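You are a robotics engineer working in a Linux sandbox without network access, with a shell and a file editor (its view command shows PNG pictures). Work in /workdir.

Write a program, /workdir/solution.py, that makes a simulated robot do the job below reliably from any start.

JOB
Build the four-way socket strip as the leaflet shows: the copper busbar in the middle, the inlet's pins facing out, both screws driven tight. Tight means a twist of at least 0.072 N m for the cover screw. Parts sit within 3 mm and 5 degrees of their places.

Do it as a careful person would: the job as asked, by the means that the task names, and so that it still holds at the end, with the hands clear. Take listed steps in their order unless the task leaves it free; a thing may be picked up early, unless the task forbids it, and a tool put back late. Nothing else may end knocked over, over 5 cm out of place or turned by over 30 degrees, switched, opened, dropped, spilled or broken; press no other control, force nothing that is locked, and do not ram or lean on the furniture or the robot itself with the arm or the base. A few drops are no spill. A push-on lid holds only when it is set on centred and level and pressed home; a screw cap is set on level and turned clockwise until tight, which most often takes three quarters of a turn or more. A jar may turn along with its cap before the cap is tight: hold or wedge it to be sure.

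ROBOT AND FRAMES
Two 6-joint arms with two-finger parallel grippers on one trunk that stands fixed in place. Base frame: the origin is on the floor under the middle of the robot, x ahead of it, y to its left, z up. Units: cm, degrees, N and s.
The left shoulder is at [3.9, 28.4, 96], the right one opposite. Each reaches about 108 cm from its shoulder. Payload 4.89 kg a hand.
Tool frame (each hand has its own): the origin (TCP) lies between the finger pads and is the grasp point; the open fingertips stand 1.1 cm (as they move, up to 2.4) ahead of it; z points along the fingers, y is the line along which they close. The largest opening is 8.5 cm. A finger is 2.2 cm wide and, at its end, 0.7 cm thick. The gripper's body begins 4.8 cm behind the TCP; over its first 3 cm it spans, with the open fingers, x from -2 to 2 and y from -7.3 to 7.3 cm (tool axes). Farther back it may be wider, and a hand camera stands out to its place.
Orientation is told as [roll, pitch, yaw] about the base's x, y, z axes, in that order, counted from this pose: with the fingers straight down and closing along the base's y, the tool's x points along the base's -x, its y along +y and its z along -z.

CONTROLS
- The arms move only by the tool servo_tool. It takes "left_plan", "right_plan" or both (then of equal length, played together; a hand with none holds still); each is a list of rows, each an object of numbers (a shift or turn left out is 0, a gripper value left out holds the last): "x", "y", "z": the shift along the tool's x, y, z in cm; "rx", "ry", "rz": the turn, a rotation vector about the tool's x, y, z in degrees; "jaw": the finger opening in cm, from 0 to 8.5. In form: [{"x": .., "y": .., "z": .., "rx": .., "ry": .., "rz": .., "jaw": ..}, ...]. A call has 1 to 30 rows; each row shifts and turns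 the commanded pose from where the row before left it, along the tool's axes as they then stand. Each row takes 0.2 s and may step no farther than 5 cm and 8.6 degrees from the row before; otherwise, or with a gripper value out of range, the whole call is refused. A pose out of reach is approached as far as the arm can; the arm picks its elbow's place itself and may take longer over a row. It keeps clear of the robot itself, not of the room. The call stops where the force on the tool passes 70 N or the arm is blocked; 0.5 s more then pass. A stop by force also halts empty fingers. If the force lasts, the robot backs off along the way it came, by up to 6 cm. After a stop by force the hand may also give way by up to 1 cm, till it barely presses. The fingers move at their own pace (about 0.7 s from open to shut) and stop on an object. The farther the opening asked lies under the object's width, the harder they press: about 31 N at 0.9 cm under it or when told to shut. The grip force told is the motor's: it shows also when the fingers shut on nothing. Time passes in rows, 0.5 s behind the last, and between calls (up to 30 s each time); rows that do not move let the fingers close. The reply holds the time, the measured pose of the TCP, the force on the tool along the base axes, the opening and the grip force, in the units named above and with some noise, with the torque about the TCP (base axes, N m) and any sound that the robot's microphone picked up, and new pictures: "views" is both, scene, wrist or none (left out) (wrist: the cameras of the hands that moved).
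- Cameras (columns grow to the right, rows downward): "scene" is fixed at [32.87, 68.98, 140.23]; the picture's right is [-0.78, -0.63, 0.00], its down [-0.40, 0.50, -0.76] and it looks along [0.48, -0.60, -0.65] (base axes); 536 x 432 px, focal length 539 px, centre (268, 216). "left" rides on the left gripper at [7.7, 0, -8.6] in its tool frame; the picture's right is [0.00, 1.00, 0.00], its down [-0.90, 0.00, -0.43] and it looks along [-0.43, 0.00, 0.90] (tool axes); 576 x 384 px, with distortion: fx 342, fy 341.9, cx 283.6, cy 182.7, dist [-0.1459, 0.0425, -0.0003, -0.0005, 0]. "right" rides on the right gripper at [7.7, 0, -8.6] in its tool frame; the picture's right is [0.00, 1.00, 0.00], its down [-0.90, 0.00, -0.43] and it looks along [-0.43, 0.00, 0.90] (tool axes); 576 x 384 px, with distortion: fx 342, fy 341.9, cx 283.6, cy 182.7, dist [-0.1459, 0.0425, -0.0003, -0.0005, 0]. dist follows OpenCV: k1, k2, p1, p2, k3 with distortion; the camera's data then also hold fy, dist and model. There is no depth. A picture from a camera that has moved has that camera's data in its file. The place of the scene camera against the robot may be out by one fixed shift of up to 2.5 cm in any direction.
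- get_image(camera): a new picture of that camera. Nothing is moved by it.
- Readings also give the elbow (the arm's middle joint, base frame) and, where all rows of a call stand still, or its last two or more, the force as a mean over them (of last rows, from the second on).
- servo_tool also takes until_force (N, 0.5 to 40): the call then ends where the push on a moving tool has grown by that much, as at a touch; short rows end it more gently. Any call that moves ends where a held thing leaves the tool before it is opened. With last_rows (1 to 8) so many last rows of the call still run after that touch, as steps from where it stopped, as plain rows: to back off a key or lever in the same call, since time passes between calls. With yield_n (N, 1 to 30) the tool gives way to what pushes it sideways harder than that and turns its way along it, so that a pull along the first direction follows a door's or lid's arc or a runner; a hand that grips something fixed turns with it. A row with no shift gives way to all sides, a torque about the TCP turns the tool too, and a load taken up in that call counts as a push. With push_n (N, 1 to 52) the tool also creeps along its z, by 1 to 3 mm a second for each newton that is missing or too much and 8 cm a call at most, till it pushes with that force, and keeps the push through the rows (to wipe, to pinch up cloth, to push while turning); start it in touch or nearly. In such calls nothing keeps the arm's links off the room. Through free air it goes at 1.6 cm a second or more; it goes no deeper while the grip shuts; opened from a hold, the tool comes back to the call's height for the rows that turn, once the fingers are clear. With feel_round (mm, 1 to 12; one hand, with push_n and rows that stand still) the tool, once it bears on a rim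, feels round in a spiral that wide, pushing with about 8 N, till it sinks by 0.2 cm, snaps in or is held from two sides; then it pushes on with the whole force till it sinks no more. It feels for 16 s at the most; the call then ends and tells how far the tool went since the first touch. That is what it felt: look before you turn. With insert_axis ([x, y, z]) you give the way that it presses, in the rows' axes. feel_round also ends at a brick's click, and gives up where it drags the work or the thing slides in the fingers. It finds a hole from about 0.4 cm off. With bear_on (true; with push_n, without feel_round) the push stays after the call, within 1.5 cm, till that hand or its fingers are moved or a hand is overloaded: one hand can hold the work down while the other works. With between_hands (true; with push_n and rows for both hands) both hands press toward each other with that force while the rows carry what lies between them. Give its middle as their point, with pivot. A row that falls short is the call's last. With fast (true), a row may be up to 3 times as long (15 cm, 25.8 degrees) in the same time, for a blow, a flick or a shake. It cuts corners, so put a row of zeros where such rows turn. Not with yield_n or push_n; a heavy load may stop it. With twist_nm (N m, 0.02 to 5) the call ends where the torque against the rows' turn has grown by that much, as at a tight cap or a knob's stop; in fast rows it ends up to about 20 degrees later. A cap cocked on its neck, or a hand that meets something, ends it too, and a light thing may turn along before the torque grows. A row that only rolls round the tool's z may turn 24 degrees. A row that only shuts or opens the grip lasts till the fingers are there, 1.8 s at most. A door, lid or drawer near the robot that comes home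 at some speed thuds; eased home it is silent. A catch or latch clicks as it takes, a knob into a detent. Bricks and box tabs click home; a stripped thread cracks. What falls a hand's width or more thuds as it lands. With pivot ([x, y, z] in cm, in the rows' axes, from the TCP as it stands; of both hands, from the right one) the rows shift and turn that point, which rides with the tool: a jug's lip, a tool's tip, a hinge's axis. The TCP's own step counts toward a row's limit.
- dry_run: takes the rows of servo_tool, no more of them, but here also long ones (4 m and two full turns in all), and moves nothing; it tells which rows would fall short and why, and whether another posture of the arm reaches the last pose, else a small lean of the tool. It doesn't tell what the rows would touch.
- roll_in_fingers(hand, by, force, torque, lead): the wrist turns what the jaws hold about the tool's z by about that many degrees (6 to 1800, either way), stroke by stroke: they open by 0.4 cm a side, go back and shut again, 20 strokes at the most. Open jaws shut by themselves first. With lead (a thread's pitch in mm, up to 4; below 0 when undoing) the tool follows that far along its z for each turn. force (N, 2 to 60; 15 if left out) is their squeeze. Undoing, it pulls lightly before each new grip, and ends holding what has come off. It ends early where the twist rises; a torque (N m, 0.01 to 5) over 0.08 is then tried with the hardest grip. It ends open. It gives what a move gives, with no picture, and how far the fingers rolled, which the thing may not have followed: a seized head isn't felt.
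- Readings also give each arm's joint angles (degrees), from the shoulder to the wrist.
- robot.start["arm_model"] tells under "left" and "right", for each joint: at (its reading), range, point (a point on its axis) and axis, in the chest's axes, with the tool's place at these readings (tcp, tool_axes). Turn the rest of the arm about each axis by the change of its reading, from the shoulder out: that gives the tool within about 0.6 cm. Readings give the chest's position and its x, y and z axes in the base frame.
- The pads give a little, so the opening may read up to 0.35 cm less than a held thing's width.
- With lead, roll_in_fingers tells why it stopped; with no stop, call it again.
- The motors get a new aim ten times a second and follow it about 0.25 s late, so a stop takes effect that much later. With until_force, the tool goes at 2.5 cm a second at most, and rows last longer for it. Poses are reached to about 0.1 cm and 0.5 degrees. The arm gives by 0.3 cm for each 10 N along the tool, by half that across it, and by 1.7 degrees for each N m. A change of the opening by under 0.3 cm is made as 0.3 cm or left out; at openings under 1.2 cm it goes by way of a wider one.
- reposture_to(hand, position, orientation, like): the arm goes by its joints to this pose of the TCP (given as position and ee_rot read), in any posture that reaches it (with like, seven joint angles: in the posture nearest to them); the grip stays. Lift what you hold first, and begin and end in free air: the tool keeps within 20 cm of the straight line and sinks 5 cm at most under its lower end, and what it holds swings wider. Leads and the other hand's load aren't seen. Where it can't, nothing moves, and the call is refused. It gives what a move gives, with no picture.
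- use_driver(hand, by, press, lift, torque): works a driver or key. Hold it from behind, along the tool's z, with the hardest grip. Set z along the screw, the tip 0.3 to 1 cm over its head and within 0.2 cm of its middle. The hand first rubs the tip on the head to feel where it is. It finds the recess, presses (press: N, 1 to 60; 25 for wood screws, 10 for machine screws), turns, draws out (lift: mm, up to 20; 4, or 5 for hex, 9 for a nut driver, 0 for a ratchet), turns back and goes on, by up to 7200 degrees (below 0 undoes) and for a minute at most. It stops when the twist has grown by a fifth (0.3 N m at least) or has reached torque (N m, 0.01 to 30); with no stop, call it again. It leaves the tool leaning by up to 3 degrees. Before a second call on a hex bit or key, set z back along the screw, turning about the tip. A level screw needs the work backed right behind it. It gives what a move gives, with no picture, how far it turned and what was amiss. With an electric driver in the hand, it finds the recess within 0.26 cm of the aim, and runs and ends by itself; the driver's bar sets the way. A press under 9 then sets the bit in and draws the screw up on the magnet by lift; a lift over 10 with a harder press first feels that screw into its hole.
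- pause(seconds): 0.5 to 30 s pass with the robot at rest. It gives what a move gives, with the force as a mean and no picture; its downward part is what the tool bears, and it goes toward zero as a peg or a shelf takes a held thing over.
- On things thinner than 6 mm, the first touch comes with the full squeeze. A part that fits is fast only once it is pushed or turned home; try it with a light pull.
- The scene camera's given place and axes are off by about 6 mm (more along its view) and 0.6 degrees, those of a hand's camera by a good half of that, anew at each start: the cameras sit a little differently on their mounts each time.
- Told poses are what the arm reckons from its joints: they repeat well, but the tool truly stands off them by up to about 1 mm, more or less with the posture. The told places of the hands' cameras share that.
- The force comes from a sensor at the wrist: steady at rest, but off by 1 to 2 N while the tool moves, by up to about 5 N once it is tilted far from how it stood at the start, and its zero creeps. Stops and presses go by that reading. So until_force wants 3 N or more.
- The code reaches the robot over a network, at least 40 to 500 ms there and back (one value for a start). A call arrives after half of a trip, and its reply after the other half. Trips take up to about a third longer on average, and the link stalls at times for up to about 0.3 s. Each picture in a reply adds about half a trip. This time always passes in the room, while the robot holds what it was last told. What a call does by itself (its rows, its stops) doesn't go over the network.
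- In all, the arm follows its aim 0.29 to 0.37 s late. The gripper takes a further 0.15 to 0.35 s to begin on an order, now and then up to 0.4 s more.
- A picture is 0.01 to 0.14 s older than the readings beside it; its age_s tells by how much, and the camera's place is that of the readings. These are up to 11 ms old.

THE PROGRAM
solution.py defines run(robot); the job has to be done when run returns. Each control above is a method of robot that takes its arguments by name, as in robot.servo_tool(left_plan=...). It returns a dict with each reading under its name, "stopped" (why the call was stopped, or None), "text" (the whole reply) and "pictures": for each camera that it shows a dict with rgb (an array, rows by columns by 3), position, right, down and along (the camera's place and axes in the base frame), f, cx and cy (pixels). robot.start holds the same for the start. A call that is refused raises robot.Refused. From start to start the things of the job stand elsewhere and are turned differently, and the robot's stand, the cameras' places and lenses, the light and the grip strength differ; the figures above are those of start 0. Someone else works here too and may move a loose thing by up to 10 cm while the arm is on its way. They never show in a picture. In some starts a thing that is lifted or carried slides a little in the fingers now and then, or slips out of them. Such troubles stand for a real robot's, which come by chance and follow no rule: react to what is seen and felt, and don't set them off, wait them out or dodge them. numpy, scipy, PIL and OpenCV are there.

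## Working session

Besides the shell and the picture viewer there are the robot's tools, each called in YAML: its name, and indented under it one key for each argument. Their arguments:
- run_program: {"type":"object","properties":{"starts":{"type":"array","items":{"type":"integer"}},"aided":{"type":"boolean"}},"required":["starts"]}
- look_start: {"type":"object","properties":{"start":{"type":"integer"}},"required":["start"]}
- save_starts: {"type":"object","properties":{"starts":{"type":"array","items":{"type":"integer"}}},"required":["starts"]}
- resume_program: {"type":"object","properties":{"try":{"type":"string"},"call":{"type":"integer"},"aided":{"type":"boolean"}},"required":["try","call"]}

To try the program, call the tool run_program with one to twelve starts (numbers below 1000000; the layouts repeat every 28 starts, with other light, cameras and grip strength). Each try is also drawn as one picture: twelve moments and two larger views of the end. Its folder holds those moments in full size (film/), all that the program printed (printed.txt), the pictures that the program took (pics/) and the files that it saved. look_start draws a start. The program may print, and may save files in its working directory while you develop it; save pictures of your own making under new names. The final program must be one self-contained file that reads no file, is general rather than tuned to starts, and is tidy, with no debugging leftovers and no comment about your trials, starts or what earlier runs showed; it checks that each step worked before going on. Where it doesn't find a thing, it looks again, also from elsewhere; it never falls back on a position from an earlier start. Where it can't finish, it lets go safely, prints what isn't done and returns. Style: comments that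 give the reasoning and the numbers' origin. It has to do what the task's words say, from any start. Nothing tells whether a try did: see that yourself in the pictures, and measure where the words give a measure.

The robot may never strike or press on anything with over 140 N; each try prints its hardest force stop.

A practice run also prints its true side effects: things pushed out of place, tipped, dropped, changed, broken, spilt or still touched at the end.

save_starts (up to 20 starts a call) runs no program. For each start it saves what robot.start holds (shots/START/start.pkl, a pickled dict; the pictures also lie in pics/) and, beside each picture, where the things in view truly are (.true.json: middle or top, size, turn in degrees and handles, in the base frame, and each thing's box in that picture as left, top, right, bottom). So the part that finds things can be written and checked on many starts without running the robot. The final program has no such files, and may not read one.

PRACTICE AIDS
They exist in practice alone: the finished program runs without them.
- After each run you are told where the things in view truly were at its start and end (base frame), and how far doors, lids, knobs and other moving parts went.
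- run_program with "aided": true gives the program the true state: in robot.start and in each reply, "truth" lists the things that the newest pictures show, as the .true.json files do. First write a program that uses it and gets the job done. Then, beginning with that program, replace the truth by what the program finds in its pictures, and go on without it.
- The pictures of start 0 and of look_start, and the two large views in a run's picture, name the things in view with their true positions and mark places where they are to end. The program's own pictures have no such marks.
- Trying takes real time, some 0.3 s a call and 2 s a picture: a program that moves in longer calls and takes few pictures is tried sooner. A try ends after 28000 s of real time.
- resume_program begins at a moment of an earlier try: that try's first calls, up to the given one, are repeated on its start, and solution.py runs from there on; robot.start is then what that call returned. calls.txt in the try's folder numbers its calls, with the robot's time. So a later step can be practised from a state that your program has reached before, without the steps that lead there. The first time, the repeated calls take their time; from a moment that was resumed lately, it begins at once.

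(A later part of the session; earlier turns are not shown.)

```bash
cd /workdir && cat src/50_hands.py src/60_bench.py
```

```text
# ---------------------------------------------------------------------------------------------
# The hands
# ---------------------------------------------------------------------------------------------


class Setback(Exception):
    """A step went wrong; looking again and trying anew may mend it."""


def tool_pose(point, yaw, tilt=0.0):
    """Fingers that close level, leaning about that line; a positive tilt lifts the camera."""
    return flat(*point, yaw) @ pose(turn=(0, tilt, 0)) @ FINGERS_DOWN


def yaw_and_tilt(T):
    return math.degrees(math.atan2(-T[0, 1], T[1, 1])), math.degrees(math.atan2(T[2, 0], -T[2, 2]))


def hand_boxes(opening):
    """The whole hand in its tool frame: fingers, body, housing, the box on that, and the camera."""
    return finger_boxes(opening) + [(oblong(4, 14.8), -9.5, -4.7), (oblong(8, 8), -20, -9.5),
                                    (oblong(2.6, 4, -4.3), -11.8, -8), (oblong(4, 4.6, 8), -11.3, -8)]


@functools.cache
def hand_points(opening):
    """Points all over the hand's skin, closer together toward the fingertips."""
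    points = []
    for outline, back, front in hand_boxes(opening):
        spacing = 0.3 if front > 0 else 0.6 if front > -4 else 1.2
        (x0, y0), (x1, y1) = outline.min(0), outline.max(0)
        lines = [np.linspace(a, b, 2 + int((b - a) / spacing)) for a, b in ((x0, x1), (y0, y1), (back, front))]
        block = np.stack(np.meshgrid(*lines, indexing="ij"), -1)
        skin = np.ones(block.shape[:3], bool)
        skin[1:-1, 1:-1, 1:-1] = False
        points.append(block[skin])
    return np.vstack(points)


class Hand:
    """One arm with its gripper and camera. Link lengths and the wrist's range are the arm model's."""

    STRETCH = 81.7  # upper arm and forearm in line
    ROLL_LIMIT = 170  # the last joint turns 175 degrees either way

    def __init__(self, robot, name):
        self.robot, self.name, self.side = robot, name, 1 if name == "left" else -1
        self.shoulder = np.array([6.0, 42.0 * self.side, 96.0])
        self.park = tool_pose((42, 48 * self.side, 106), 0)
        self.pads = np.eye(4)  # in the tool's frame: where they last gripped, with the axes that were level then
        self.note(robot.start)
        camera = robot.start["pictures"][name]
        self.mount = inverse(self.pose) @ framed(camera["right"], camera["down"], camera["along"], camera["position"])

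    def note(self, reply):
        self.pose = pose(reply[f"{self.name}_position"])
        self.pose[:3, :3] = Rotation.from_euler("xyz", reply[f"{self.name}_ee_rot"], degrees=True).as_matrix()
        self.pose = self.pose @ FINGERS_DOWN
        self.opening = reply[f"{self.name}_grip_width"]
        self.force = np.array(reply[f"{self.name}_force"])
        return reply

    def call(self, control, **arguments):
        try:
            return self.note(getattr(self.robot, control)(**arguments))
        except self.robot.Refused as refusal:
            raise Setback(str(refusal)) from refusal

    @property
    def is_out(self):
        return length(self.pose[:3, 3] - self.park[:3, 3]) > 5

    def posture(self, T):
        """For a tool pose: how much farther the arm could stretch, the last joint's angle, and the
        middles of the wrist's three joints."""
        last = T[:3, 3] - 24.2 * T[:3, 2]
        out = (last - self.shoulder)[:2]
        bearing = math.atan2(out[1], out[0]) + self.side * math.asin(min(1, 13.4 / length(out)))
        normal = np.array([-math.sin(bearing), math.cos(bearing), 0])  # of the plane in which the arm bends
        (x, y, z), (nx, ny, _) = T[:3, 2], normal
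        axis = unit((-z * ny, z * nx, x * ny - y * nx))  # at right angles to the tool's z and to that normal
        middle = last - 10 * axis
        first = middle + 13.4 * self.side * normal
        roll = math.degrees(math.atan2(axis @ T[:3, 1], -axis @ T[:3, 0]))
        return self.STRETCH - length(first - self.shoulder), roll, np.array([last, middle, first])

    def reaches(self, T, spare=0.8):
        slack, roll, _ = self.posture(T)
        return spare < slack < 55 and abs(roll) < self.ROLL_LIMIT - 3 * spare

    def can_work_at(self, T):
        """Is it in reach, with the jaws level and the wrist well above the bench?"""
        return abs(T[2, 1]) < 0.3 and abs(yaw_and_tilt(T)[1]) < 62 and self.reaches(T)

    def within_reach(self, T):
        """T, drawn level toward the shoulder as far as need be."""
        for _ in range(4):
            T = shifted(T, max(0, 0.6 - self.posture(T)[0]) * unit((self.shoulder - T[:3, 3]) * (1, 1, 0)))
        return T

    def play(self, poses, jaw=None, views="none", **options):
        """Goes through the poses. Only a touch that was asked for may stop it."""
        for first in range(0, len(poses), 30):
            chunk = poses[first:first + 30]
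            steps = [inverse(a) @ b for a, b in zip([self.pose] + chunk, chunk)]
            rows = [dict(zip(("x", "y", "z", "rx", "ry", "rz"), map(float, np.r_[step[:3, 3], rotvec(step)])))
                    for step in steps]
            if jaw is not None and first == 0:
                rows[0]["jaw"] = float(np.clip(jaw, 0, 8.5))
            reply = self.call("servo_tool", **{f"{self.name}_plan": rows}, views=views, **options)
            if reply["stopped"]:
                if not options or "left the tool" in reply["stopped"]:
                    raise Setback(reply["stopped"])
                break
        return reply

    def go(self, *goals, step=2.0, **options):
        """Goes in straight lines; the last row stands still, so that the pose is read at rest."""
        poses = [self.pose]
        for goal in goals:
            way = inverse(poses[-1]) @ goal
            count = max(1, math.ceil(length(way[:3, 3]) / step), math.ceil(length(rotvec(way)) / 8))
            poses += on_the_way(poses[-1], goal, count)
        return self.play(poses[1:] + poses[-1:], **options)

    def touch(self, goal, force=5.0, step=0.08):
        """Goes toward the goal until something resists, and tells whether something did."""
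        return bool(self.go(goal, step=step, until_force=force)["stopped"])

    def lower(self, goal, beyond, step=0.1):
        """Goes down to the goal and a little beyond, slowly at the end, unless something resists."""
        return self.touch(raised(goal, 1.0), 8, 0.5) or self.touch(raised(goal, -beyond), 5, step)

    def descend(self, *goals):
        """Goes down a way that should be free, and backs off if it is not."""
        if self.go(*goals, step=0.5, until_force=8)["stopped"]:
            self.rise(2)
            raise Setback("the hand met something on its way down")

    def rise(self, by):
        self.go(raised(self.pose, 0.6 * by), self.within_reach(raised(self.pose, by)), step=0.9)

    def settle(self, goal, radius):
        """Brings the tool over the goal to within 0.3 mm, and points `radius` from it nearly as well.

        The joints stick on short moves, so every correction comes down afresh from 1 cm above,
        and since each arrival scatters, later corrections are averaged with the earlier ones.
        """
        for trial in range(1, 6):
            shift, turn = goal[:3, 3] - self.pose[:3, 3], rotvec(goal @ inverse(self.pose))
            if length(shift[:2]) < 0.03 and abs(shift[2]) < 0.2 and length(turn) < min(0.35, 3 / radius):
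                return
            share = 1 / max(1, trial - 1)
            target = shifted(turned(self.pose, turn * share, self.pose[:3, 3]), shift * share)
            self.descend(raised(target, 1), target)

    def set_jaw(self, opening):
        self.play([self.pose], jaw=opening)

    def grip(self):
        self.set_jaw(0)
        self.pads = pose((0, 0, tip_reach(self.opening) - 0.5), (0, yaw_and_tilt(self.pose)[1], 0))

    def back_off(self, by):
        self.go(self.pose @ pose((0, 0, -by)))

    def look(self):
        return View(self.play([self.pose], views="wrist")["pictures"][self.name], self)


# ---------------------------------------------------------------------------------------------
# The bench and what is known to be on it
# ---------------------------------------------------------------------------------------------

BENCH_TOP = 74.0
ROOM = np.array([[40.0, 130.0], [-90.0, 90.0]])  # the part of the floor plan that is mapped
WORK_AREA = np.array([[50.0, 114.0], [-75.0, 65.0]])  # all that the arms reach of the bench
CELL = 0.1
STRAYING = 10  # how far someone else may move a thing
STOCK = ([BASE, COVER, RACK, DRIVER_BLOCK, SCREW_BLOCK, DRIVER, COPPER, BRASS, BRASS] + 4 * [INSERT] + 4 * [SHUTTER]
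         + [ROCKER, INLET, CUTOUT, SURGE_BLOCK, LENS, SCREW, SCREW])
LOADED = (BASE, DRIVER_BLOCK)  # things stand loose in these, so they are rather slid than lifted


class Thing:
    """A thing whose pose follows its holder: a hand, another thing or None. It is lost until seen."""

    def __init__(self, kind):
        self.kind, self.holder, self.local, self.lost = kind, None, np.eye(4), True
        self.first_taken_at = None
        self.missed_with = []  # tool poses at which it escaped the jaws

    def put(self, T, holder=None):
        self.holder, self.local, self.lost = holder, inverse(holder.pose) @ T if holder else T, False

    def lose(self):
        self.put(self.pose)
        self.lost = True

    @property
    def pose(self):
        return self.holder.pose @ self.local if self.holder else self.local

    @property
    def middle(self):
        return apply(self.pose, self.kind.middle)

    @property
    def root(self):
        """The thing at the bottom of the stack that this one is part of."""
        return self.holder.root if isinstance(self.holder, Thing) else self

    def rides_on(self, holder):
        return self.holder is holder or isinstance(self.holder, Thing) and self.holder.rides_on(holder)


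def cells_of(points):
    """Index of the map's cells under these points."""
    return tuple(np.clip(np.round((points[..., k] - low) / CELL).astype(int), 0, round((high - low) / CELL) - 1)
                 for k, (low, high) in enumerate(ROOM))


def round_kernel(radius, cell=CELL):
    size = 2 * round(radius / cell) + 1
    return cv2.getStructuringElement(cv2.MORPH_ELLIPSE, (size, size))


def clash(kind, T, other):
    """Would a thing of that kind at T take up the same room as the other one? Pockets don't count."""
    def inside(a, at_a, b, at_b):
        core = 0.8 * a.points[::5] + 0.2 * a.middle
        return b.contains(apply(inverse(at_b) @ at_a, np.vstack([core, 0.5 * (core + a.middle)]))).mean() > 0.15
    pair = {kind, other.kind}
    if T[2, 3] > BENCH_TOP + 0.2 and (pair & {BASE, RACK, DRIVER_BLOCK, COVER} or pair == {INSERT, SHUTTER}):
        return False
    return inside(kind, T, other.kind, other.pose) or inside(other.kind, other.pose, kind, T)


class Obstacles:
    """The height of everything on the bench, widened by margins."""

    UNDER_JOINT = np.c_[np.vstack([disc(12), disc(6)]), np.full(40, -6)]  # the wrist's joints are 12 cm thick

    def __init__(self, heights):
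        self.heights, self.widened = heights, {}

    def clear_of(self, points, margin, gap):
        if margin not in self.widened:
            self.widened[margin] = cv2.dilate(self.heights, round_kernel(margin))
        return (points[:, 2] > self.widened[margin][cells_of(points)] + gap).all()

    def admit(self, hand, T, opening, margin, gap):
        """Is there room for the hand at T, and for its wrist?"""
        return (self.clear_of(apply(T, hand_points(round(opening, 1))), margin, gap)
                and self.clear_of((hand.posture(T)[2][:, None] + self.UNDER_JOINT).reshape(-1, 3), 0.75, 1))


class Bench:
    def __init__(self):
        self.stock = [Thing(kind) for kind in STOCK]
        self.on_mat = np.ones(np.round(np.ptp(ROOM, axis=1) / CELL).astype(int), bool)
        self.clutter = np.full(self.on_mat.shape, BENCH_TOP - 0.2, np.float32)  # fingertips may graze the mat

    @property
    def things(self):
        return [thing for thing in self.stock if not thing.root.lost]

    @property
    def lost(self):
        return [thing for thing in self.stock if thing.lost]

    def all(self, kind):
        return [thing for thing in self.stock if thing.kind is kind]

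    def carried_by(self, holder):
        """The things that move with a hand or a thing, the thing itself included."""
        return [thing for thing in self.stock if thing is holder or thing.rides_on(holder)]

    def others(self, *but):
        """Kind and pose of the things, but for these and what they carry."""
        left_out = [thing for holder in but for thing in self.carried_by(holder)]
        return [(thing.kind, thing.pose) for thing in self.things if thing not in left_out]

    def shape_of(self, thing):
        """A thing's shape together with what stands in it."""
        parts = [(part.kind, inverse(thing.pose) @ part.pose) for part in self.stock
                 if part.rides_on(thing) and part.kind is not SCREW]
        return assembled(thing.kind, tuple((kind, *np.round([*T[:3, 3], yaw_of(T)], 2)) for kind, T in parts))

    def floor(self, points):
        """The bench's height at these points, and NaN beside it."""
        return np.where(self.on_mat[cells_of(points)], BENCH_TOP, np.nan)

    def map_room(self, views):
        """Maps how far the mat goes, and what stands on it besides the known things (leaflet, bins)."""
        cell = 0.5
        grid = grid_over(ROOM, cell)
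        signs = paint_signs(views, np.dstack([grid, np.full(grid.shape[:2], BENCH_TOP)]), [PAINT_NUMBER["mat"]], ())
        mat = cv2.morphologyEx(np.uint8(np.fmax.reduce(signs) > 0.5), cv2.MORPH_OPEN, round_kernel(1, cell))
        outline = cv2.fillConvexPoly(np.zeros_like(mat), cv2.convexHull(cv2.findNonZero(mat)), 1)
        known = cv2.dilate(self.heights(bare=True), round_kernel(1.5))[cells_of(grid)] > BENCH_TOP
        unknown = np.uint8((mat == 0) & ~known & (np.cumsum(outline, axis=0) > 0))
        unknown = cv2.morphologyEx(unknown, cv2.MORPH_OPEN, round_kernel(3, cell))
        # Only a thing's foot shows where it stands. It is taken to rise from there as steeply as
        # the leaflet does, the tallest of them.
        rise = np.zeros(mat.shape, np.float32)
        for row in range(1, len(rise)):
            rise[row] = unknown[row] * np.minimum(rise[row - 1] + 3 * cell, 28)
        inner = cv2.erode(outline, round_kernel(1, cell), borderValue=0)
        size = self.on_mat.shape[::-1]
        self.on_mat = cv2.resize(inner, size, interpolation=cv2.INTER_NEAREST) > 0
        self.clutter = BENCH_TOP - 0.2 + cv2.resize(rise, size, interpolation=cv2.INTER_NEAREST)

    def heights(self, but=(), bare=False):
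        """The map of the known things; unless `bare`, also of the clutter and of where lost things may be."""
        heights = np.zeros_like(self.clutter)
        prisms = [apply(T, corners) for kind, T in self.others(*but) for corners in kind.corners]
        for thing in () if bare else self.lost:
            around = (apply(thing.pose, thing.kind.hull)[:, None, :2] + disc(2 * STRAYING)).reshape(-1, 2)
            prisms.append(np.c_[around, np.full(len(around), BENCH_TOP + 4.5)])
        for corners in sorted(prisms, key=lambda corners: corners[:, 2].max()):
            outline = np.round((corners[:, :2] - ROOM[:, 0])[:, ::-1] * 16 / CELL).astype(np.int32)
            cv2.fillConvexPoly(heights, cv2.convexHull(outline), float(corners[:, 2].max()), shift=4)
        return heights if bare else np.maximum(heights, self.clutter)

    def obstacles(self, *but):
        return Obstacles(self.heights(but))

    def room_around(self, *but):
        """For each cell, the distance to the nearest thing or to the mat's edge."""
        free = np.uint8(self.on_mat & (self.heights(but) <= BENCH_TOP))
        return cv2.distanceTransform(free, cv2.DIST_L2, 5) * CELL

    def free_places(self, thing, rest, yaws, cost, enough=3.5):
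        """For each yaw the most open place for a thing, allowing for `cost` of its outline's points.

        Gives (merit, pose), best first. Room counts up to `enough`; upright fingers can use 3.5 cm.
        """
        grid, room = grid_over(WORK_AREA, 1.0), self.room_around(thing)
        half = np.ptp(apply(rest, thing.kind.hull), axis=0)[:2] / 2
        footprint = np.array([*itertools.product(*(np.linspace(-h, h, 2 + int(h)) for h in half))])
        places = []
        for yaw in yaws:
            points = grid[:, :, None] + footprint @ flat(0, 0, 0, yaw)[:2, :2].T
            free = room[cells_of(points)].min(2)
            merit = np.where(free > 1.1, np.minimum(free, enough) - cost(points), -np.inf)
            merit -= 0.02 * length(grid - thing.middle[:2])
            if thing.kind in LOADED:
                start = apply(thing.pose, np.c_[footprint, np.zeros(len(footprint))])[:, :2]
                way = [room[cells_of(start + share * (points - start))].min(2) for share in np.arange(0.2, 1, 0.2)]
                merit -= 4 * (np.min(way, axis=0) < 1)
            best = np.unravel_index(np.argmax(merit), merit.shape)
            if np.isfinite(merit[best]):
                places.append((merit[best], flat(*grid[best], BENCH_TOP, yaw) @ rest))
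        return sorted(places, key=lambda place: -place[0])

    def review(self, views):
        """Gives up as lost what these views should show plainly but don't."""
        for thing in [thing for thing in self.things if not thing.holder]:
            shape = self.shape_of(thing)
            others = self.others(thing) + [(lost.kind, lost.pose) for lost in self.lost]  # those may be lying on it
            near = [view for view in views
                    if length(view.camera[:3, 3] - thing.middle) < 35 and view.shows(thing.middle[None], others)[0]]
            if len(near) > 1 and fit(shape, thing.pose, near, ON_BENCH, others, 0.5)[1] < 0.15:
                thing.lose()

    def take_stock(self, views, area=WORK_AREA, least=0.27, fallen=False):
        """Seeks the lost things in these views; `fallen` ones also tipped over or on top of others.

        Large things come first, so that they are no longer mistaken for small ones.
        """
        for kind in dict.fromkeys(thing.kind for thing in self.lost):
            self._accept(kind, self._in_holder(kind, views), 0.25 if kind is DRIVER else 0.45)
            lost = [thing for thing in self.all(kind) if thing.lost]
            if lost:
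                shape, others = self.shape_of(lost[0]), self.others()
                fits = search(shape, kind.rests[:None if fallen else 1], views, area, self.floor, others, len(lost) + 5)
                # A freer fit is always a little better, hence the handicap.
                fits += [(quality - 0.08, T) for quality, T in (self._on_others(shape, lost, views, area) if fallen else ())]
                # The leaflet has long white edges and grey drawings, so more is asked of the cover and the base.
                white = PAINT_NUMBER["white"] in shape.paints
                self._accept(kind, fits, 0.6 if white else 0.45 if kind is BASE else least)

    def _on_others(self, shape, lost, views, area):
        """Fits in any pose: where the lost things were last, and on or against other things."""
        others, tops = self.others(), cv2.dilate(self.heights(bare=True), round_kernel(0.4))
        tops = np.where(cv2.dilate(tops, round_kernel(1.5)) > 0, np.maximum(tops, BENCH_TOP), np.nan)
        fits = search(shape, lost[0].kind.rests, views, area, lambda points: tops[cells_of(points)], others, 3, ANY_POSE)
        for thing, doubt in itertools.product(lost, (0, 0.7)):
            T, quality = fit(shape, thing.pose, views, ANY_POSE, others, doubt)
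            fits.append((quality * judge(shape, T, views, others), T))
        return fits

    def is_supported(self, kind, T):
        """Would it neither float nor be sunk in the bench at T?"""
        points = apply(T, kind.points)
        gaps = points[:, 2] - np.maximum(cv2.dilate(self.heights(bare=True), round_kernel(0.4))[cells_of(points)], BENCH_TOP)
        return points[:, 2].min() > BENCH_TOP - 0.3 and gaps.min() < 0.4

    def _accept(self, kind, fits, least):
        """Gives the lost things of that kind the best of these places at which they can be."""
        # Where the jaws have shut on nothing before, it is likely a look-alike.
        misses = np.array([tool[:2, 3] for thing in self.all(kind) for tool in thing.missed_with]).reshape(-1, 2)
        fits = [(quality - min(0.08 * np.sum(length(misses - T[:2, 3]) < 4), 0.24), T) for quality, T in fits]
        for quality, T in sorted(fits, key=lambda found: -found[0]):
            thing = next((thing for thing in self.all(kind) if thing.lost), None)
            if (thing and quality > least and self.is_supported(kind, T)
                    and not any(clash(kind, T, other) for other in self.things)):
                thing.put(T, self.all(DRIVER_BLOCK)[0] if kind is DRIVER and T[2, 2] > 0.9 else None)
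                thing.quality = quality  # DEV

    def _in_holder(self, kind, views):
        """Fits of the screwdriver in its block, or of a busbar in the rack."""
        def tried(shape, T):
            return fit(shape, T, views, ON_BENCH, self.others(), doubt=0.6)[::-1]

        fits = []
        for holder in self.things:
            if kind is DRIVER and holder.kind is DRIVER_BLOCK:
                fits += [tried(DRIVER, holder.pose @ flat(0, 0, BLOCK_FLOOR, yaw)) for yaw in (0, 30)]
            if kind in (COPPER, BRASS) and holder.kind is RACK:
                for y in RACK_GROOVES:
                    metals = {metal: tried(metal, holder.pose @ pose((0, y, POCKET_FLOOR))) for metal in (COPPER, BRASS)}
                    fits += [metals[kind]] * (metals[kind] is max(metals.values(), key=lambda found: found[0]))
        return fits
```

```bash
cd /workdir && cat src/70_grasps.py src/80_worker.py | head -c 29000
```

```text
# ---------------------------------------------------------------------------------------------
# Choosing a grasp
# ---------------------------------------------------------------------------------------------

UPRIGHT = (0, -10, 10, -20, 20)  # tilts at which the camera still judges a seat well
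ANY_TILT = (0, -15, 15, -25, 25, -35, 35, -42, 42, -47, 47, 55)
RELEASE = 0.55  # by which the jaws open to let go; a change under 0.3 is not made truly
SKEWS = (-15, 15, -30, 30, -45, 45, -60, 60)
DEPTHS = (0.45, 0.52, 0.7, 0.85, 1.0, 1.3, 1.7, 2.2, 2.8, 3.5)  # of the fingertips under a handle's top
PAD = np.array([(x, 0, -back) for x in np.arange(-1.05, 1.1, 0.1) for back in np.arange(0.05, 3.7, 0.1)])


class Grasp(NamedTuple):
    hand: Hand
    tool: np.ndarray  # in the thing's frame as it lies
    held: np.ndarray  # the thing in the tool's frame, once the jaws have squared it
    width: float
    opening: float  # on the way in
    goal: np.ndarray


@functools.cache
def pad_places(half_length, deepest, tilt, depths):
    """Ways to lay a pad on a face that it may go down by `deepest`.

    Each is (merit, place of the pad's tip along the face and in height over its top). The merit
    grows with the area touched, up to the 4 square cm beyond which the grip is no firmer.
    """
    pad, places = apply(tool_pose((0, 0, 0), 0, tilt), PAD)[:, ::2], []
    for depth in sorted({min(depth, deepest) for depth in depths}):
        height = 1.1 * abs(math.sin(math.radians(tilt))) - depth
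        on = pad[pad[:, 1] + height < 0, 0]
        for share in (0, -0.35, 0.35, -0.7, 0.7) if len(on) else ():
            along = share * half_length - on.mean()
            area = 0.01 * np.sum(np.abs(on + along) < half_length)
            if area > min(0.3, 0.25 * half_length * deepest):
                places.append((0.5 * math.log(min(area, 4)) - 0.6 * abs(share), along, height))
    return places


def holds(thing, tilts, skews):
    """Ways to grip a thing as it lies, best first: (merit, tool pose, width, normal of the gripped faces)."""
    T, found = thing.pose, []
    underside = apply(T, thing.kind.hull)[:, 2].min()
    most_level = min(abs((T @ frame)[2, 1]) for frame, _ in thing.kind.handles)
    for rank, (frame, size) in enumerate(thing.kind.handles):
        frame = T @ frame
        if abs(frame[2, 1]) > min(most_level + 0.15, 0.5):
            continue
        centre, yaw = frame[:3, 3], yaw_and_tilt(frame)[0]
        half_length, half_height = (np.abs(axis @ frame[:3, :3]) @ size / 2 for axis in (flat(0, 0, 0, yaw)[:3, 0], UP))
        low = centre[2] + half_height - underside < 0.9  # a screw is taken with the fingertips on the mat
        foot, top = ((underside + 0.02, centre[2] + 0.1) if low
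                     else (max(centre[2] - half_height, underside + 0.25), centre[2] + half_height))
        off_balance = length((centre - thing.middle)[:2]) + 0.1 * (rank > 0) + 10 * abs(frame[2, 1])
        for tilt, flip, skew in itertools.product(tilts, (0, 180), skews):
            lean = tool_pose((0, 0, 0), yaw + flip + skew, tilt)
            missed = sum(length(rotvec(inverse(lean) @ tool)) < 12 for tool in thing.missed_with)
            # Jaws that come askew meet the thing while they are wider open, and so stand higher.
            first_met = min(8.5, (size[1] + 2.2 * math.sin(math.radians(abs(skew)))) / math.cos(math.radians(skew)))
            depths = DEPTHS[-1:] if low else [d for d in DEPTHS if d > 0.44 + tip_reach(size[1]) - tip_reach(first_met)]
            for merit, along, height in pad_places(round(half_length, 2), round(top - foot, 2), tilt, tuple(depths)):
                tip = tool_pose((along, 0, top + height), 0, tilt) @ pose((0, 0, -tip_reach(size[1])))
                found.append((merit - 0.12 * off_balance - (tilt / 50) ** 2 - abs(skew) / 30 - missed,
                              flat(*centre[:2], 0, yaw + flip + skew) @ tip, size[1], frame[:3, 1] * (-1 if flip else 1)))
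    return sorted(found, key=lambda hold: -hold[0])


def plan_grasp(bench, hands, thing, goals, tilts=ANY_TILT, skews=(0,), tightest=0.3, tilt_cost=0.0,
               allows=lambda hand, there: True):
    """The best grasp with which a hand can take the thing and leave it at one of the goals.

    With a skew the jaws come at the thing askew and square it as they shut, which lets a leaning
    hand reach farther. `tightest` is the least room that the fingers need at the goal, and
    `allows` may ask more of the tool's pose there.
    """
    with_it, without_it = bench.obstacles(), bench.obstacles(thing)
    best, best_merit = None, -np.inf

    def room(obstacles, hand, T, opening, least):
        """A bonus of up to 0.5 for the room around the hand; minus infinity if it has none."""
        return next((bonus for margin, gap, bonus in ((0.75, 0.12, 0.5), (0.3, 0.12, 0.35), (0.1, 0.12, 0.25), (0, 0, 0))
                     if margin >= least and obstacles.admit(hand, T, opening, margin, gap)), -np.inf)

    for merit, tool, width, normal in holds(thing, tilts, skews):
        if merit + 1.1 < best_merit:
            break
        able = [hand for hand in hands if hand.reaches(tool)]
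        if not able or not without_it.admit(able[0], tool, width, 0.1, 0.12):
            continue
        squaring = turn_between(normal, tool[:3, 1])
        held = inverse(tool) @ turned(thing.pose, squaring, apply(tool, tip_reach(width) * UP))
        slacks = (2.5, 4, 6) if length(squaring) > 10 else (2, 1.4, 0.9)
        for hand in able:
            openings = [width + slack for slack in slacks if width + slack < 8.6]
            bonus, opening = max((room(with_it, hand, tool, opening, 0.3), opening) for opening in openings)
            for goal in goals:
                there = goal @ inverse(held)
                total = merit + bonus - tilt_cost * abs(yaw_and_tilt(there)[1]) + 0.1 * hand.is_out
                if total + 0.5 > best_merit and hand.can_work_at(there) and allows(hand, there):
                    total += room(without_it, hand, there, width + RELEASE, tightest)
                    total -= 0.0005 * abs(hand.posture(tool)[1] - hand.posture(there)[1])
                    if total > best_merit:
                        best, best_merit = Grasp(hand, inverse(thing.pose) @ tool, held, width, opening, goal), total
    return best


# ---------------------------------------------------------------------------------------------
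# Looking, taking and setting down
# ---------------------------------------------------------------------------------------------

SLIGHT_TURNS = np.array([0, -12, 12, -24, 24])
HEADROOM = 3.0  # under what is carried: it may slide down in the fingers by the length that they hold
MEETING_PLACE = (68, 0, BENCH_TOP + 14)  # of the hands: between them, and well inside the bench's edge


class Worker:
    """What the two hands can do on the bench. One works at a time, while the other is parked."""

    def __init__(self, robot):
        self.robot, self.bench = robot, Bench()
        self.hands = [Hand(robot, "left"), Hand(robot, "right")]
        self.vain_searches = 0

    def travel(self, hand, goal, jaw=None):
        """Takes the hand from a pose above the things to another, as low as there is room."""
        for other in self.hands:
            if other is not hand and other.is_out and goal is not hand.park and not self.bench.carried_by(other):
                self.travel(other, other.park)
        load = self.bench.carried_by(hand)
        obstacles, start = self.bench.obstacles(*self.hands), hand.pose
        carried = np.vstack([np.empty((0, 3))] + [apply(inverse(start) @ t.pose, t.kind.points[::3]) for t in load])
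        (yaw, tilt), (end_yaw, end_tilt) = yaw_and_tilt(start), yaw_and_tilt(goal)
        short = wrap(end_yaw - yaw)
        for height, turn in itertools.product(BENCH_TOP + np.arange(8, 44, 4), (short, short - math.copysign(360, short))):
            stations = np.array([[*start[:3, 3], yaw, tilt], [*start[:2, 3], max(start[2, 3], height), yaw, tilt],
                                 [*goal[:2, 3], max(goal[2, 3], height), yaw + turn, end_tilt],
                                 [*goal[:3, 3], yaw + turn, end_tilt]])
            legs = []
            for a, b in zip(stations, stations[1:]):
                count = math.ceil(max(length((b - a)[:3]) / 3.2, length((b - a)[3:]) / 6.5))
                legs.append([hand.within_reach(tool_pose(s[:3], *s[3:])) for s in np.linspace(a, b, count + 1)[1:]])
            rolls = [hand.posture(T)[1] for T in [start] + sum(legs, [])]
            limit = max(hand.ROLL_LIMIT, abs(rolls[0])) + 3
            if (np.abs(np.diff(rolls, append=rolls[-1])) < 90).all() and max(map(abs, rolls)) < limit and all(
                    obstacles.admit(hand, T, opening, 1.5, 1.0) and obstacles.clear_of(apply(T, carried), 1.5, HEADROOM)
                    for T in legs[1] for opening in {hand.opening, jaw or hand.opening}):
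                hand.go(*sum(legs, [])[:-1], goal, step=4.5, jaw=jaw)
                return
        raise Setback("there is no free way for the hand")

    def viewpoints(self, hand, point, distance):
        """Poses from which the hand's camera looks at a point."""
        obstacles = self.bench.obstacles()
        for yaw, tilt in itertools.product(range(-180, 180, 30), (0, -20, 20, 40)):
            T = tool_pose((0, 0, 0), yaw, tilt)
            T = shifted(T, point - apply(T @ hand.mount, distance * UP))
            if hand.reaches(T, 2) and obstacles.admit(hand, T, 8.5, 1.5, 2.5):
                yield T

    def look_round(self, point, count, distance, hands=None):
        """Views of a point from sides as different as can be reached."""
        for distance in distance + np.arange(0, 30, 5):
            poses, hand = max((([*self.viewpoints(hand, point, distance)], hand) for hand in hands or self.hands),
                              key=lambda found: len(found[0]) + 5 * found[1].is_out)
            if len(poses) >= 2 * count:
                break
        chosen = []
        for _ in range(min(count, len(poses))):
            chosen.append(max(poses, key=lambda T: min([length(rotvec(inverse(T) @ other)) for other in chosen] + [100])
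                              - 0.1 * length(rotvec(inverse(T) @ hand.pose))))
        chosen.sort(key=lambda T: hand.posture(T)[1] * (1 if hand.posture(hand.pose)[1] < 0 else -1))
        views = []
        for T in chosen:
            self.travel(hand, T, jaw=8.5)
            views.append(hand.look())
        return views

    def overview(self, aside=0):
        """Views of the whole bench from 30 cm above it, four from each hand."""
        views = []
        for hand in self.hands:
            outer, inner = (36, 10) if hand.side > 0 else (-44, -16)
            for x, y, tilt in ((61, outer, 0), (61, inner, 0), (81, inner, -6), (81, outer, -6)):
                T = tool_pose((x - abs(aside) / 3, y + aside, BENCH_TOP + 30), -aside, tilt)
                self.travel(hand, hand.within_reach(T), jaw=8.5)
                views.append(hand.look())
        return views

    def look_for(self, things, least):
        """Seeks each thing from close by, around the place where it was last."""
        for thing in things:
            thing.lose()
            middle = np.r_[np.clip(thing.middle[:2], *WORK_AREA.T), BENCH_TOP]
            views = self.look_round(middle, 3, 22 + thing.kind.radius / 2)
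            self.bench.review(views)
            area = middle[:2, None] + np.array([-1, 1]) * (STRAYING + 3 + thing.kind.radius)
            self.bench.take_stock(views, area, least, fallen=True)
            self.note("looked for", thing.kind.name, least, thing.lost or (_f(thing.quality), _f(thing.pose)), [t.kind.name for t in self.bench.lost])  # DEV

    def search_bench(self):
        """Seeks the lost things all over the bench, from other places each time."""
        for aside in (0, 10, -10):
            sought = self.bench.lost
            if sought:
                self.bench.take_stock(self.overview(aside), fallen=True)
                self.look_for([thing for thing in sought if not thing.lost], 0.3)
        self.bench.stock = [thing for thing in self.bench.stock if not (thing.lost and thing.kind in (RACK, SCREW_BLOCK))]
        if self.bench.lost:
            self.vain_searches += 1
            raise Setback(f"the {self.bench.lost[0].kind.name} is nowhere to be seen")

    def find_lost(self):
        self.look_for(self.bench.lost, 0.42)
        self.search_bench()

    def confirm(self, thing, views):
        """Corrects a thing's pose by these views, and tells whether it still is about where it was."""
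        kind, before, others = thing.kind, thing.pose, self.bench.others(thing)
        start = right_way_round(kind, before, views, others)
        fits = [fit(self.bench.shape_of(thing), start, views, ON_BENCH, others, doubt) for doubt in (0, 0.7)]
        T, quality = max(fits, key=lambda found: found[1] - 0.1 * length((found[0] - start)[:3, 3]))
        self.note("confirm", kind.name, quality, inverse(before) @ T, *[f[1] for f in fits])  # DEV
        if quality < 0.3:
            thing.lose()
            raise Setback(f"the {kind.name} is no longer where it was")
        if kind is LENS and T[2, 2] > 0.9:  # it is round, so its yaw means nothing
            T = T @ flat(0, 0, 0, yaw_of(before) - yaw_of(T))
        thing.put(right_way_round(kind, T, views, others))
        return length((T - before)[:3, 3]) < 0.8 and length(rotvec(inverse(before) @ thing.pose)) < 12

    def take(self, thing, grasp, lift=True):
        """Picks a thing up, unless a last look shows it elsewhere. Tells whether it did."""
        hand = grasp.hand
        self.travel(hand, hand.within_reach(raised(thing.pose @ grasp.tool, 7)), jaw=grasp.opening)
        if not self.confirm(thing.root, [hand.look()]):
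            return False
        target = thing.pose @ grasp.tool
        on_mat = apply(target, hand_points(round(grasp.width, 1)))[:, 2].min() < BENCH_TOP + 0.1
        thing.missed_with.append(target)  # until it proves good
        hand.go(raised(target, 4.5))
        hand.lower(target, *((0.3, 0.1) if on_mat else (0, 0.2)))
        if hand.pose[2, 3] > target[2, 3] + 0.25:
            thing.root.lose()
            raise Setback(f"the fingers met something on the way to the {thing.kind.name}")
        hand.grip()
        if thing.first_taken_at is None:
            thing.first_taken_at = thing.pose
        # The jaws centre and square the thing; its other offsets stay as they were on the bench.
        miss = target[:3, :3].T @ ((target - hand.pose)[:3, 3] * (1, 1, not on_mat))
        thing.put(hand.pose @ pose(miss * (1, 0, 1)) @ grasp.held, hand)
        self.note("gripped", thing.kind.name, hand.opening, grasp.width, inverse(hand.pose) @ target)  # DEV
        if lift:
            hand.rise(9 if thing.kind is DRIVER else 4.5)
        if not max(0.08, grasp.width - 0.35) < hand.opening < grasp.width + 0.6:
            raise Setback(f"the {thing.kind.name} is not in the jaws as it should be")
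        thing.missed_with.clear()
        return True

    def fetch(self, thing, plan, hands):
        """Gets a thing into one of these hands with a grasp made by `plan`, moving it first if none suits."""
        for _ in range(7):
            grasp = plan()
            self.note("plan", thing.kind.name, grasp)  # DEV
            if not grasp:
                self.bring_near(thing.root, plan, hands)
            elif self.take(thing, grasp):
                return grasp
        raise Setback(f"the {thing.kind.name} could not be taken")

    def measure_held(self, thing, view):
        """Finds how a thing sits in the jaws. A slide down can be allowed for, but no other shift."""
        hand = thing.holder
        pads = hand.pose @ hand.pads
        T, quality = fit_in_jaws(thing.kind, thing.pose, view, self.bench.others(thing), pads)
        self.note("held", thing.kind.name, quality, inverse(pads) @ T @ inverse(thing.pose) @ pads)  # DEV
        across = (apply(T, thing.kind.middle) - thing.middle) @ pads[:3, :2]
        if quality < 0.28 or (length(across) > 0.22 and thing.kind is not DRIVER):
            raise Setback(f"the {thing.kind.name} has shifted in the fingers")
        thing.put(T, hand)

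    def let_go(self, thing, T, holder=None):
        hand = thing.holder
        hand.set_jaw(hand.opening + RELEASE)
        thing.put(T, holder)
        hand.rise(7)

    def set_down(self, thing, goal):
        hand, target = thing.holder, goal @ inverse(thing.local)
        self.travel(hand, hand.within_reach(raised(target, 4.5)))
        hand.lower(target, 0.8)
        self.note("set down", hand.pose[2, 3] - target[2, 3])  # DEV
        self.let_go(thing, goal)

    def open_places(self, thing, rest, hands, suits=lambda T: True):
        """Places for a thing with room around it, within easy reach of these hands if possible."""
        def beyond_reach(points):
            return 0.5 * sum(np.maximum(length(points.mean(2) - hand.shoulder[:2]) - 84, 0) for hand in hands)

        yaws = yaw_of(thing.pose) + SLIGHT_TURNS if thing.kind in LOADED else range(0, 360, 30)
        places = []
        for enough in (3.5, 8, 14):  # a leaning hand needs room for its whole length
            places += [T for _, T in self.bench.free_places(thing, rest, yaws, beyond_reach, enough) if suits(T)]
            if len(places) > (0 if thing.kind in LOADED else 3):
                break
        return places if thing.kind in LOADED else [alike for T in places for alike in thing.kind.alike(T)]

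    def put_aside(self, thing):
        """Sets a held thing down on the bench in any way that it can lie; failing that, leaning toward one."""
        hand, obstacles = thing.holder, self.bench.obstacles(thing)
        for lean, rest in itertools.product((0, 30, -30), thing.kind.rests):
            for goal in self.open_places(thing, rest, [hand]):
                goal = turned(goal, lean * (goal @ inverse(thing.local))[:3, 1], apply(goal, thing.kind.middle))
                goal = raised(goal, BENCH_TOP - apply(goal, thing.kind.hull)[:, 2].min())
                there = goal @ inverse(thing.local)
                if hand.can_work_at(there) and obstacles.admit(hand, raised(there, 0.5), hand.opening + RELEASE, 0.3, 0):
                    return self.set_down(thing, goal)
        raise Setback(f"there is no place to put the {thing.kind.name} down")

    def can_slide(self, thing, grasp):
        obstacles = self.bench.obstacles(thing)
        return thing.kind in LOADED and all(
            obstacles.clear_of(apply(T, thing.kind.points), 0.3, 0)
            and obstacles.admit(grasp.hand, T @ inverse(grasp.held), grasp.width, 0.3, 0.12)
            for T in on_the_way(thing.pose, grasp.goal, 20))

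    def move(self, thing, goals):
        """Takes a thing to one of these poses on the bench; tells whether any grasp allows that."""
        for skews in ((0,), SKEWS) if goals else ():
            grasp = plan_grasp(self.bench, self.hands, thing, goals, ANY_TILT, skews)
            if not grasp:
                continue
            slides = self.can_slide(thing, grasp)
            tips_over = angle_between(thing.pose[2, :3], grasp.goal[2, :3]) > 30
            self.note("move", thing.kind.name, grasp, slides)  # DEV
            if not self.take(thing, grasp, lift=not slides):
                return True
            if slides:
                grasp.hand.go(grasp.goal @ inverse(thing.local), step=0.8)
                self.let_go(thing, grasp.goal)
            else:
                self.set_down(thing, grasp.goal)
            if tips_over:
                self.look_for([thing], 0.3)
                self.search_bench()
            return True
        return False

    def meeting(self, thing, taker):
        """Where a long thing, held by its side, can be taken by its top: the hands lean toward each other.

        Gives the giver's pose, the taker's in the thing's frame, and the width that the taker grips.
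        """
        giver, found = thing.holder, []
        for yaw, lean, flip, (frame, size) in itertools.product(range(0, 360, 20), (-45, 45), (0, 180), thing.kind.handles):
            T = flat(*MEETING_PLACE, yaw) @ pose(turn=lean * X) @ pose(-thing.kind.middle)
            grip = frame @ tool_pose((0, 0, tip_reach(size[1]) - 0.1 * size[2]), flip)
            poses = {giver: T @ inverse(thing.local), taker: T @ grip}
            if frame[2, 2] > 0.9 and all(hand.reaches(at, 5) and at[2, 2] < -0.5 and at[1, 2] * hand.side < -0.5
                                         for hand, at in poses.items()):
                giving, taking = (apply(at, hand_points(6.0)) for at in poses.values())
                if KDTree(giving).query(taking)[0].min() > 1.5:
                    effort = sum(abs(hand.posture(at)[1]) for hand, at in poses.items()) + 10 * abs(frame[0, 3])
                    found.append((effort, poses[giver], grip, size[1]))
        if not found:
            raise Setback(f"the hands cannot pass the {thing.kind.name} to each other")
        return min(found, key=lambda meeting: meeting[0])[1:]

    def hand_over(self, thing):
        giver, kind = thing.holder, thing.kind
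        taker = next(hand for hand in self.hands if hand is not giver)
        for last_try in (False, True):
            giving, grip, width = self.meeting(thing, taker)
            self.travel(giver, giving)
            self.travel(taker, thing.pose @ grip @ pose((0, 0, -14)), jaw=min(width + 3, 8.5))
            try:
                taker.back_off(-9)
                views = [taker.look()]
                T, quality = fit(kind, thing.pose, views, (0.3, 0.1, 0.3, 0.1, 8, 0.1), (), 0.7, giver.pose @ giver.pads)
                self.note("offered", quality, inverse(thing.pose) @ T, len(kind.marks) and mark_contrast(kind, T, views, ()))  # DEV
                thing.put(T if quality > 0.3 else thing.pose, giver)
                if len(kind.marks) and mark_contrast(kind, thing.pose, views, ()) < 0.25 and not last_try:
                    thing.put(thing.pose @ turned(np.eye(4), 180 * X, kind.middle), giver)  # that was its underside
                    continue
                taker.go(thing.pose @ grip, step=0.6)
                taker.grip()
                if taker.opening > 0.08:
                    thing.put(thing.pose, taker)
                    return giver.set_jaw(giver.opening + 2)
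            finally:
                (taker if thing.holder is giver else giver).back_off(14)
        raise Setback(f"the other hand missed the {kind.name}")

    def stand_up(self, thing):
        """Stands a thing that is too long for the jaws up from its side; tells whether any grasp allows that."""
        grasp = plan_grasp(self.bench, self.hands, thing, [raised(thing.pose, 8)], UPRIGHT)
        if grasp and self.take(thing, grasp):
            self.hand_over(thing)
            self.put_aside(thing)
            self.look_for([thing], 0.3)
            self.search_bench()
        return grasp is not None

    def bring_near(self, thing, plan, hands):
        """Moves a thing that is too far, hemmed in or tipped over to where `plan` finds a grasp.

        Failing that, it is turned onto a side, from which it may be stood up, or at least brought nearer.
        """
        def suits(goal):
            before = thing.pose
            thing.put(goal)
            grasp = plan()
            thing.put(before)
            return grasp is not None

        if thing.kind in (COPPER, BRASS, COVER) and abs(thing.pose[2, 2]) < 0.5 and self.stand_up(thing):
            return
        usual, *tipped = thing.kind.rests
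        if not (self.move(thing, self.open_places(thing, usual, hands, suits))
                or any(self.move(thing, self.open_places(thing, rest, hands)) for rest in tipped or [usual])):
            thing.lose()
            raise Setback(f"no hand can take the {thing.kind.name} where it lies")
```

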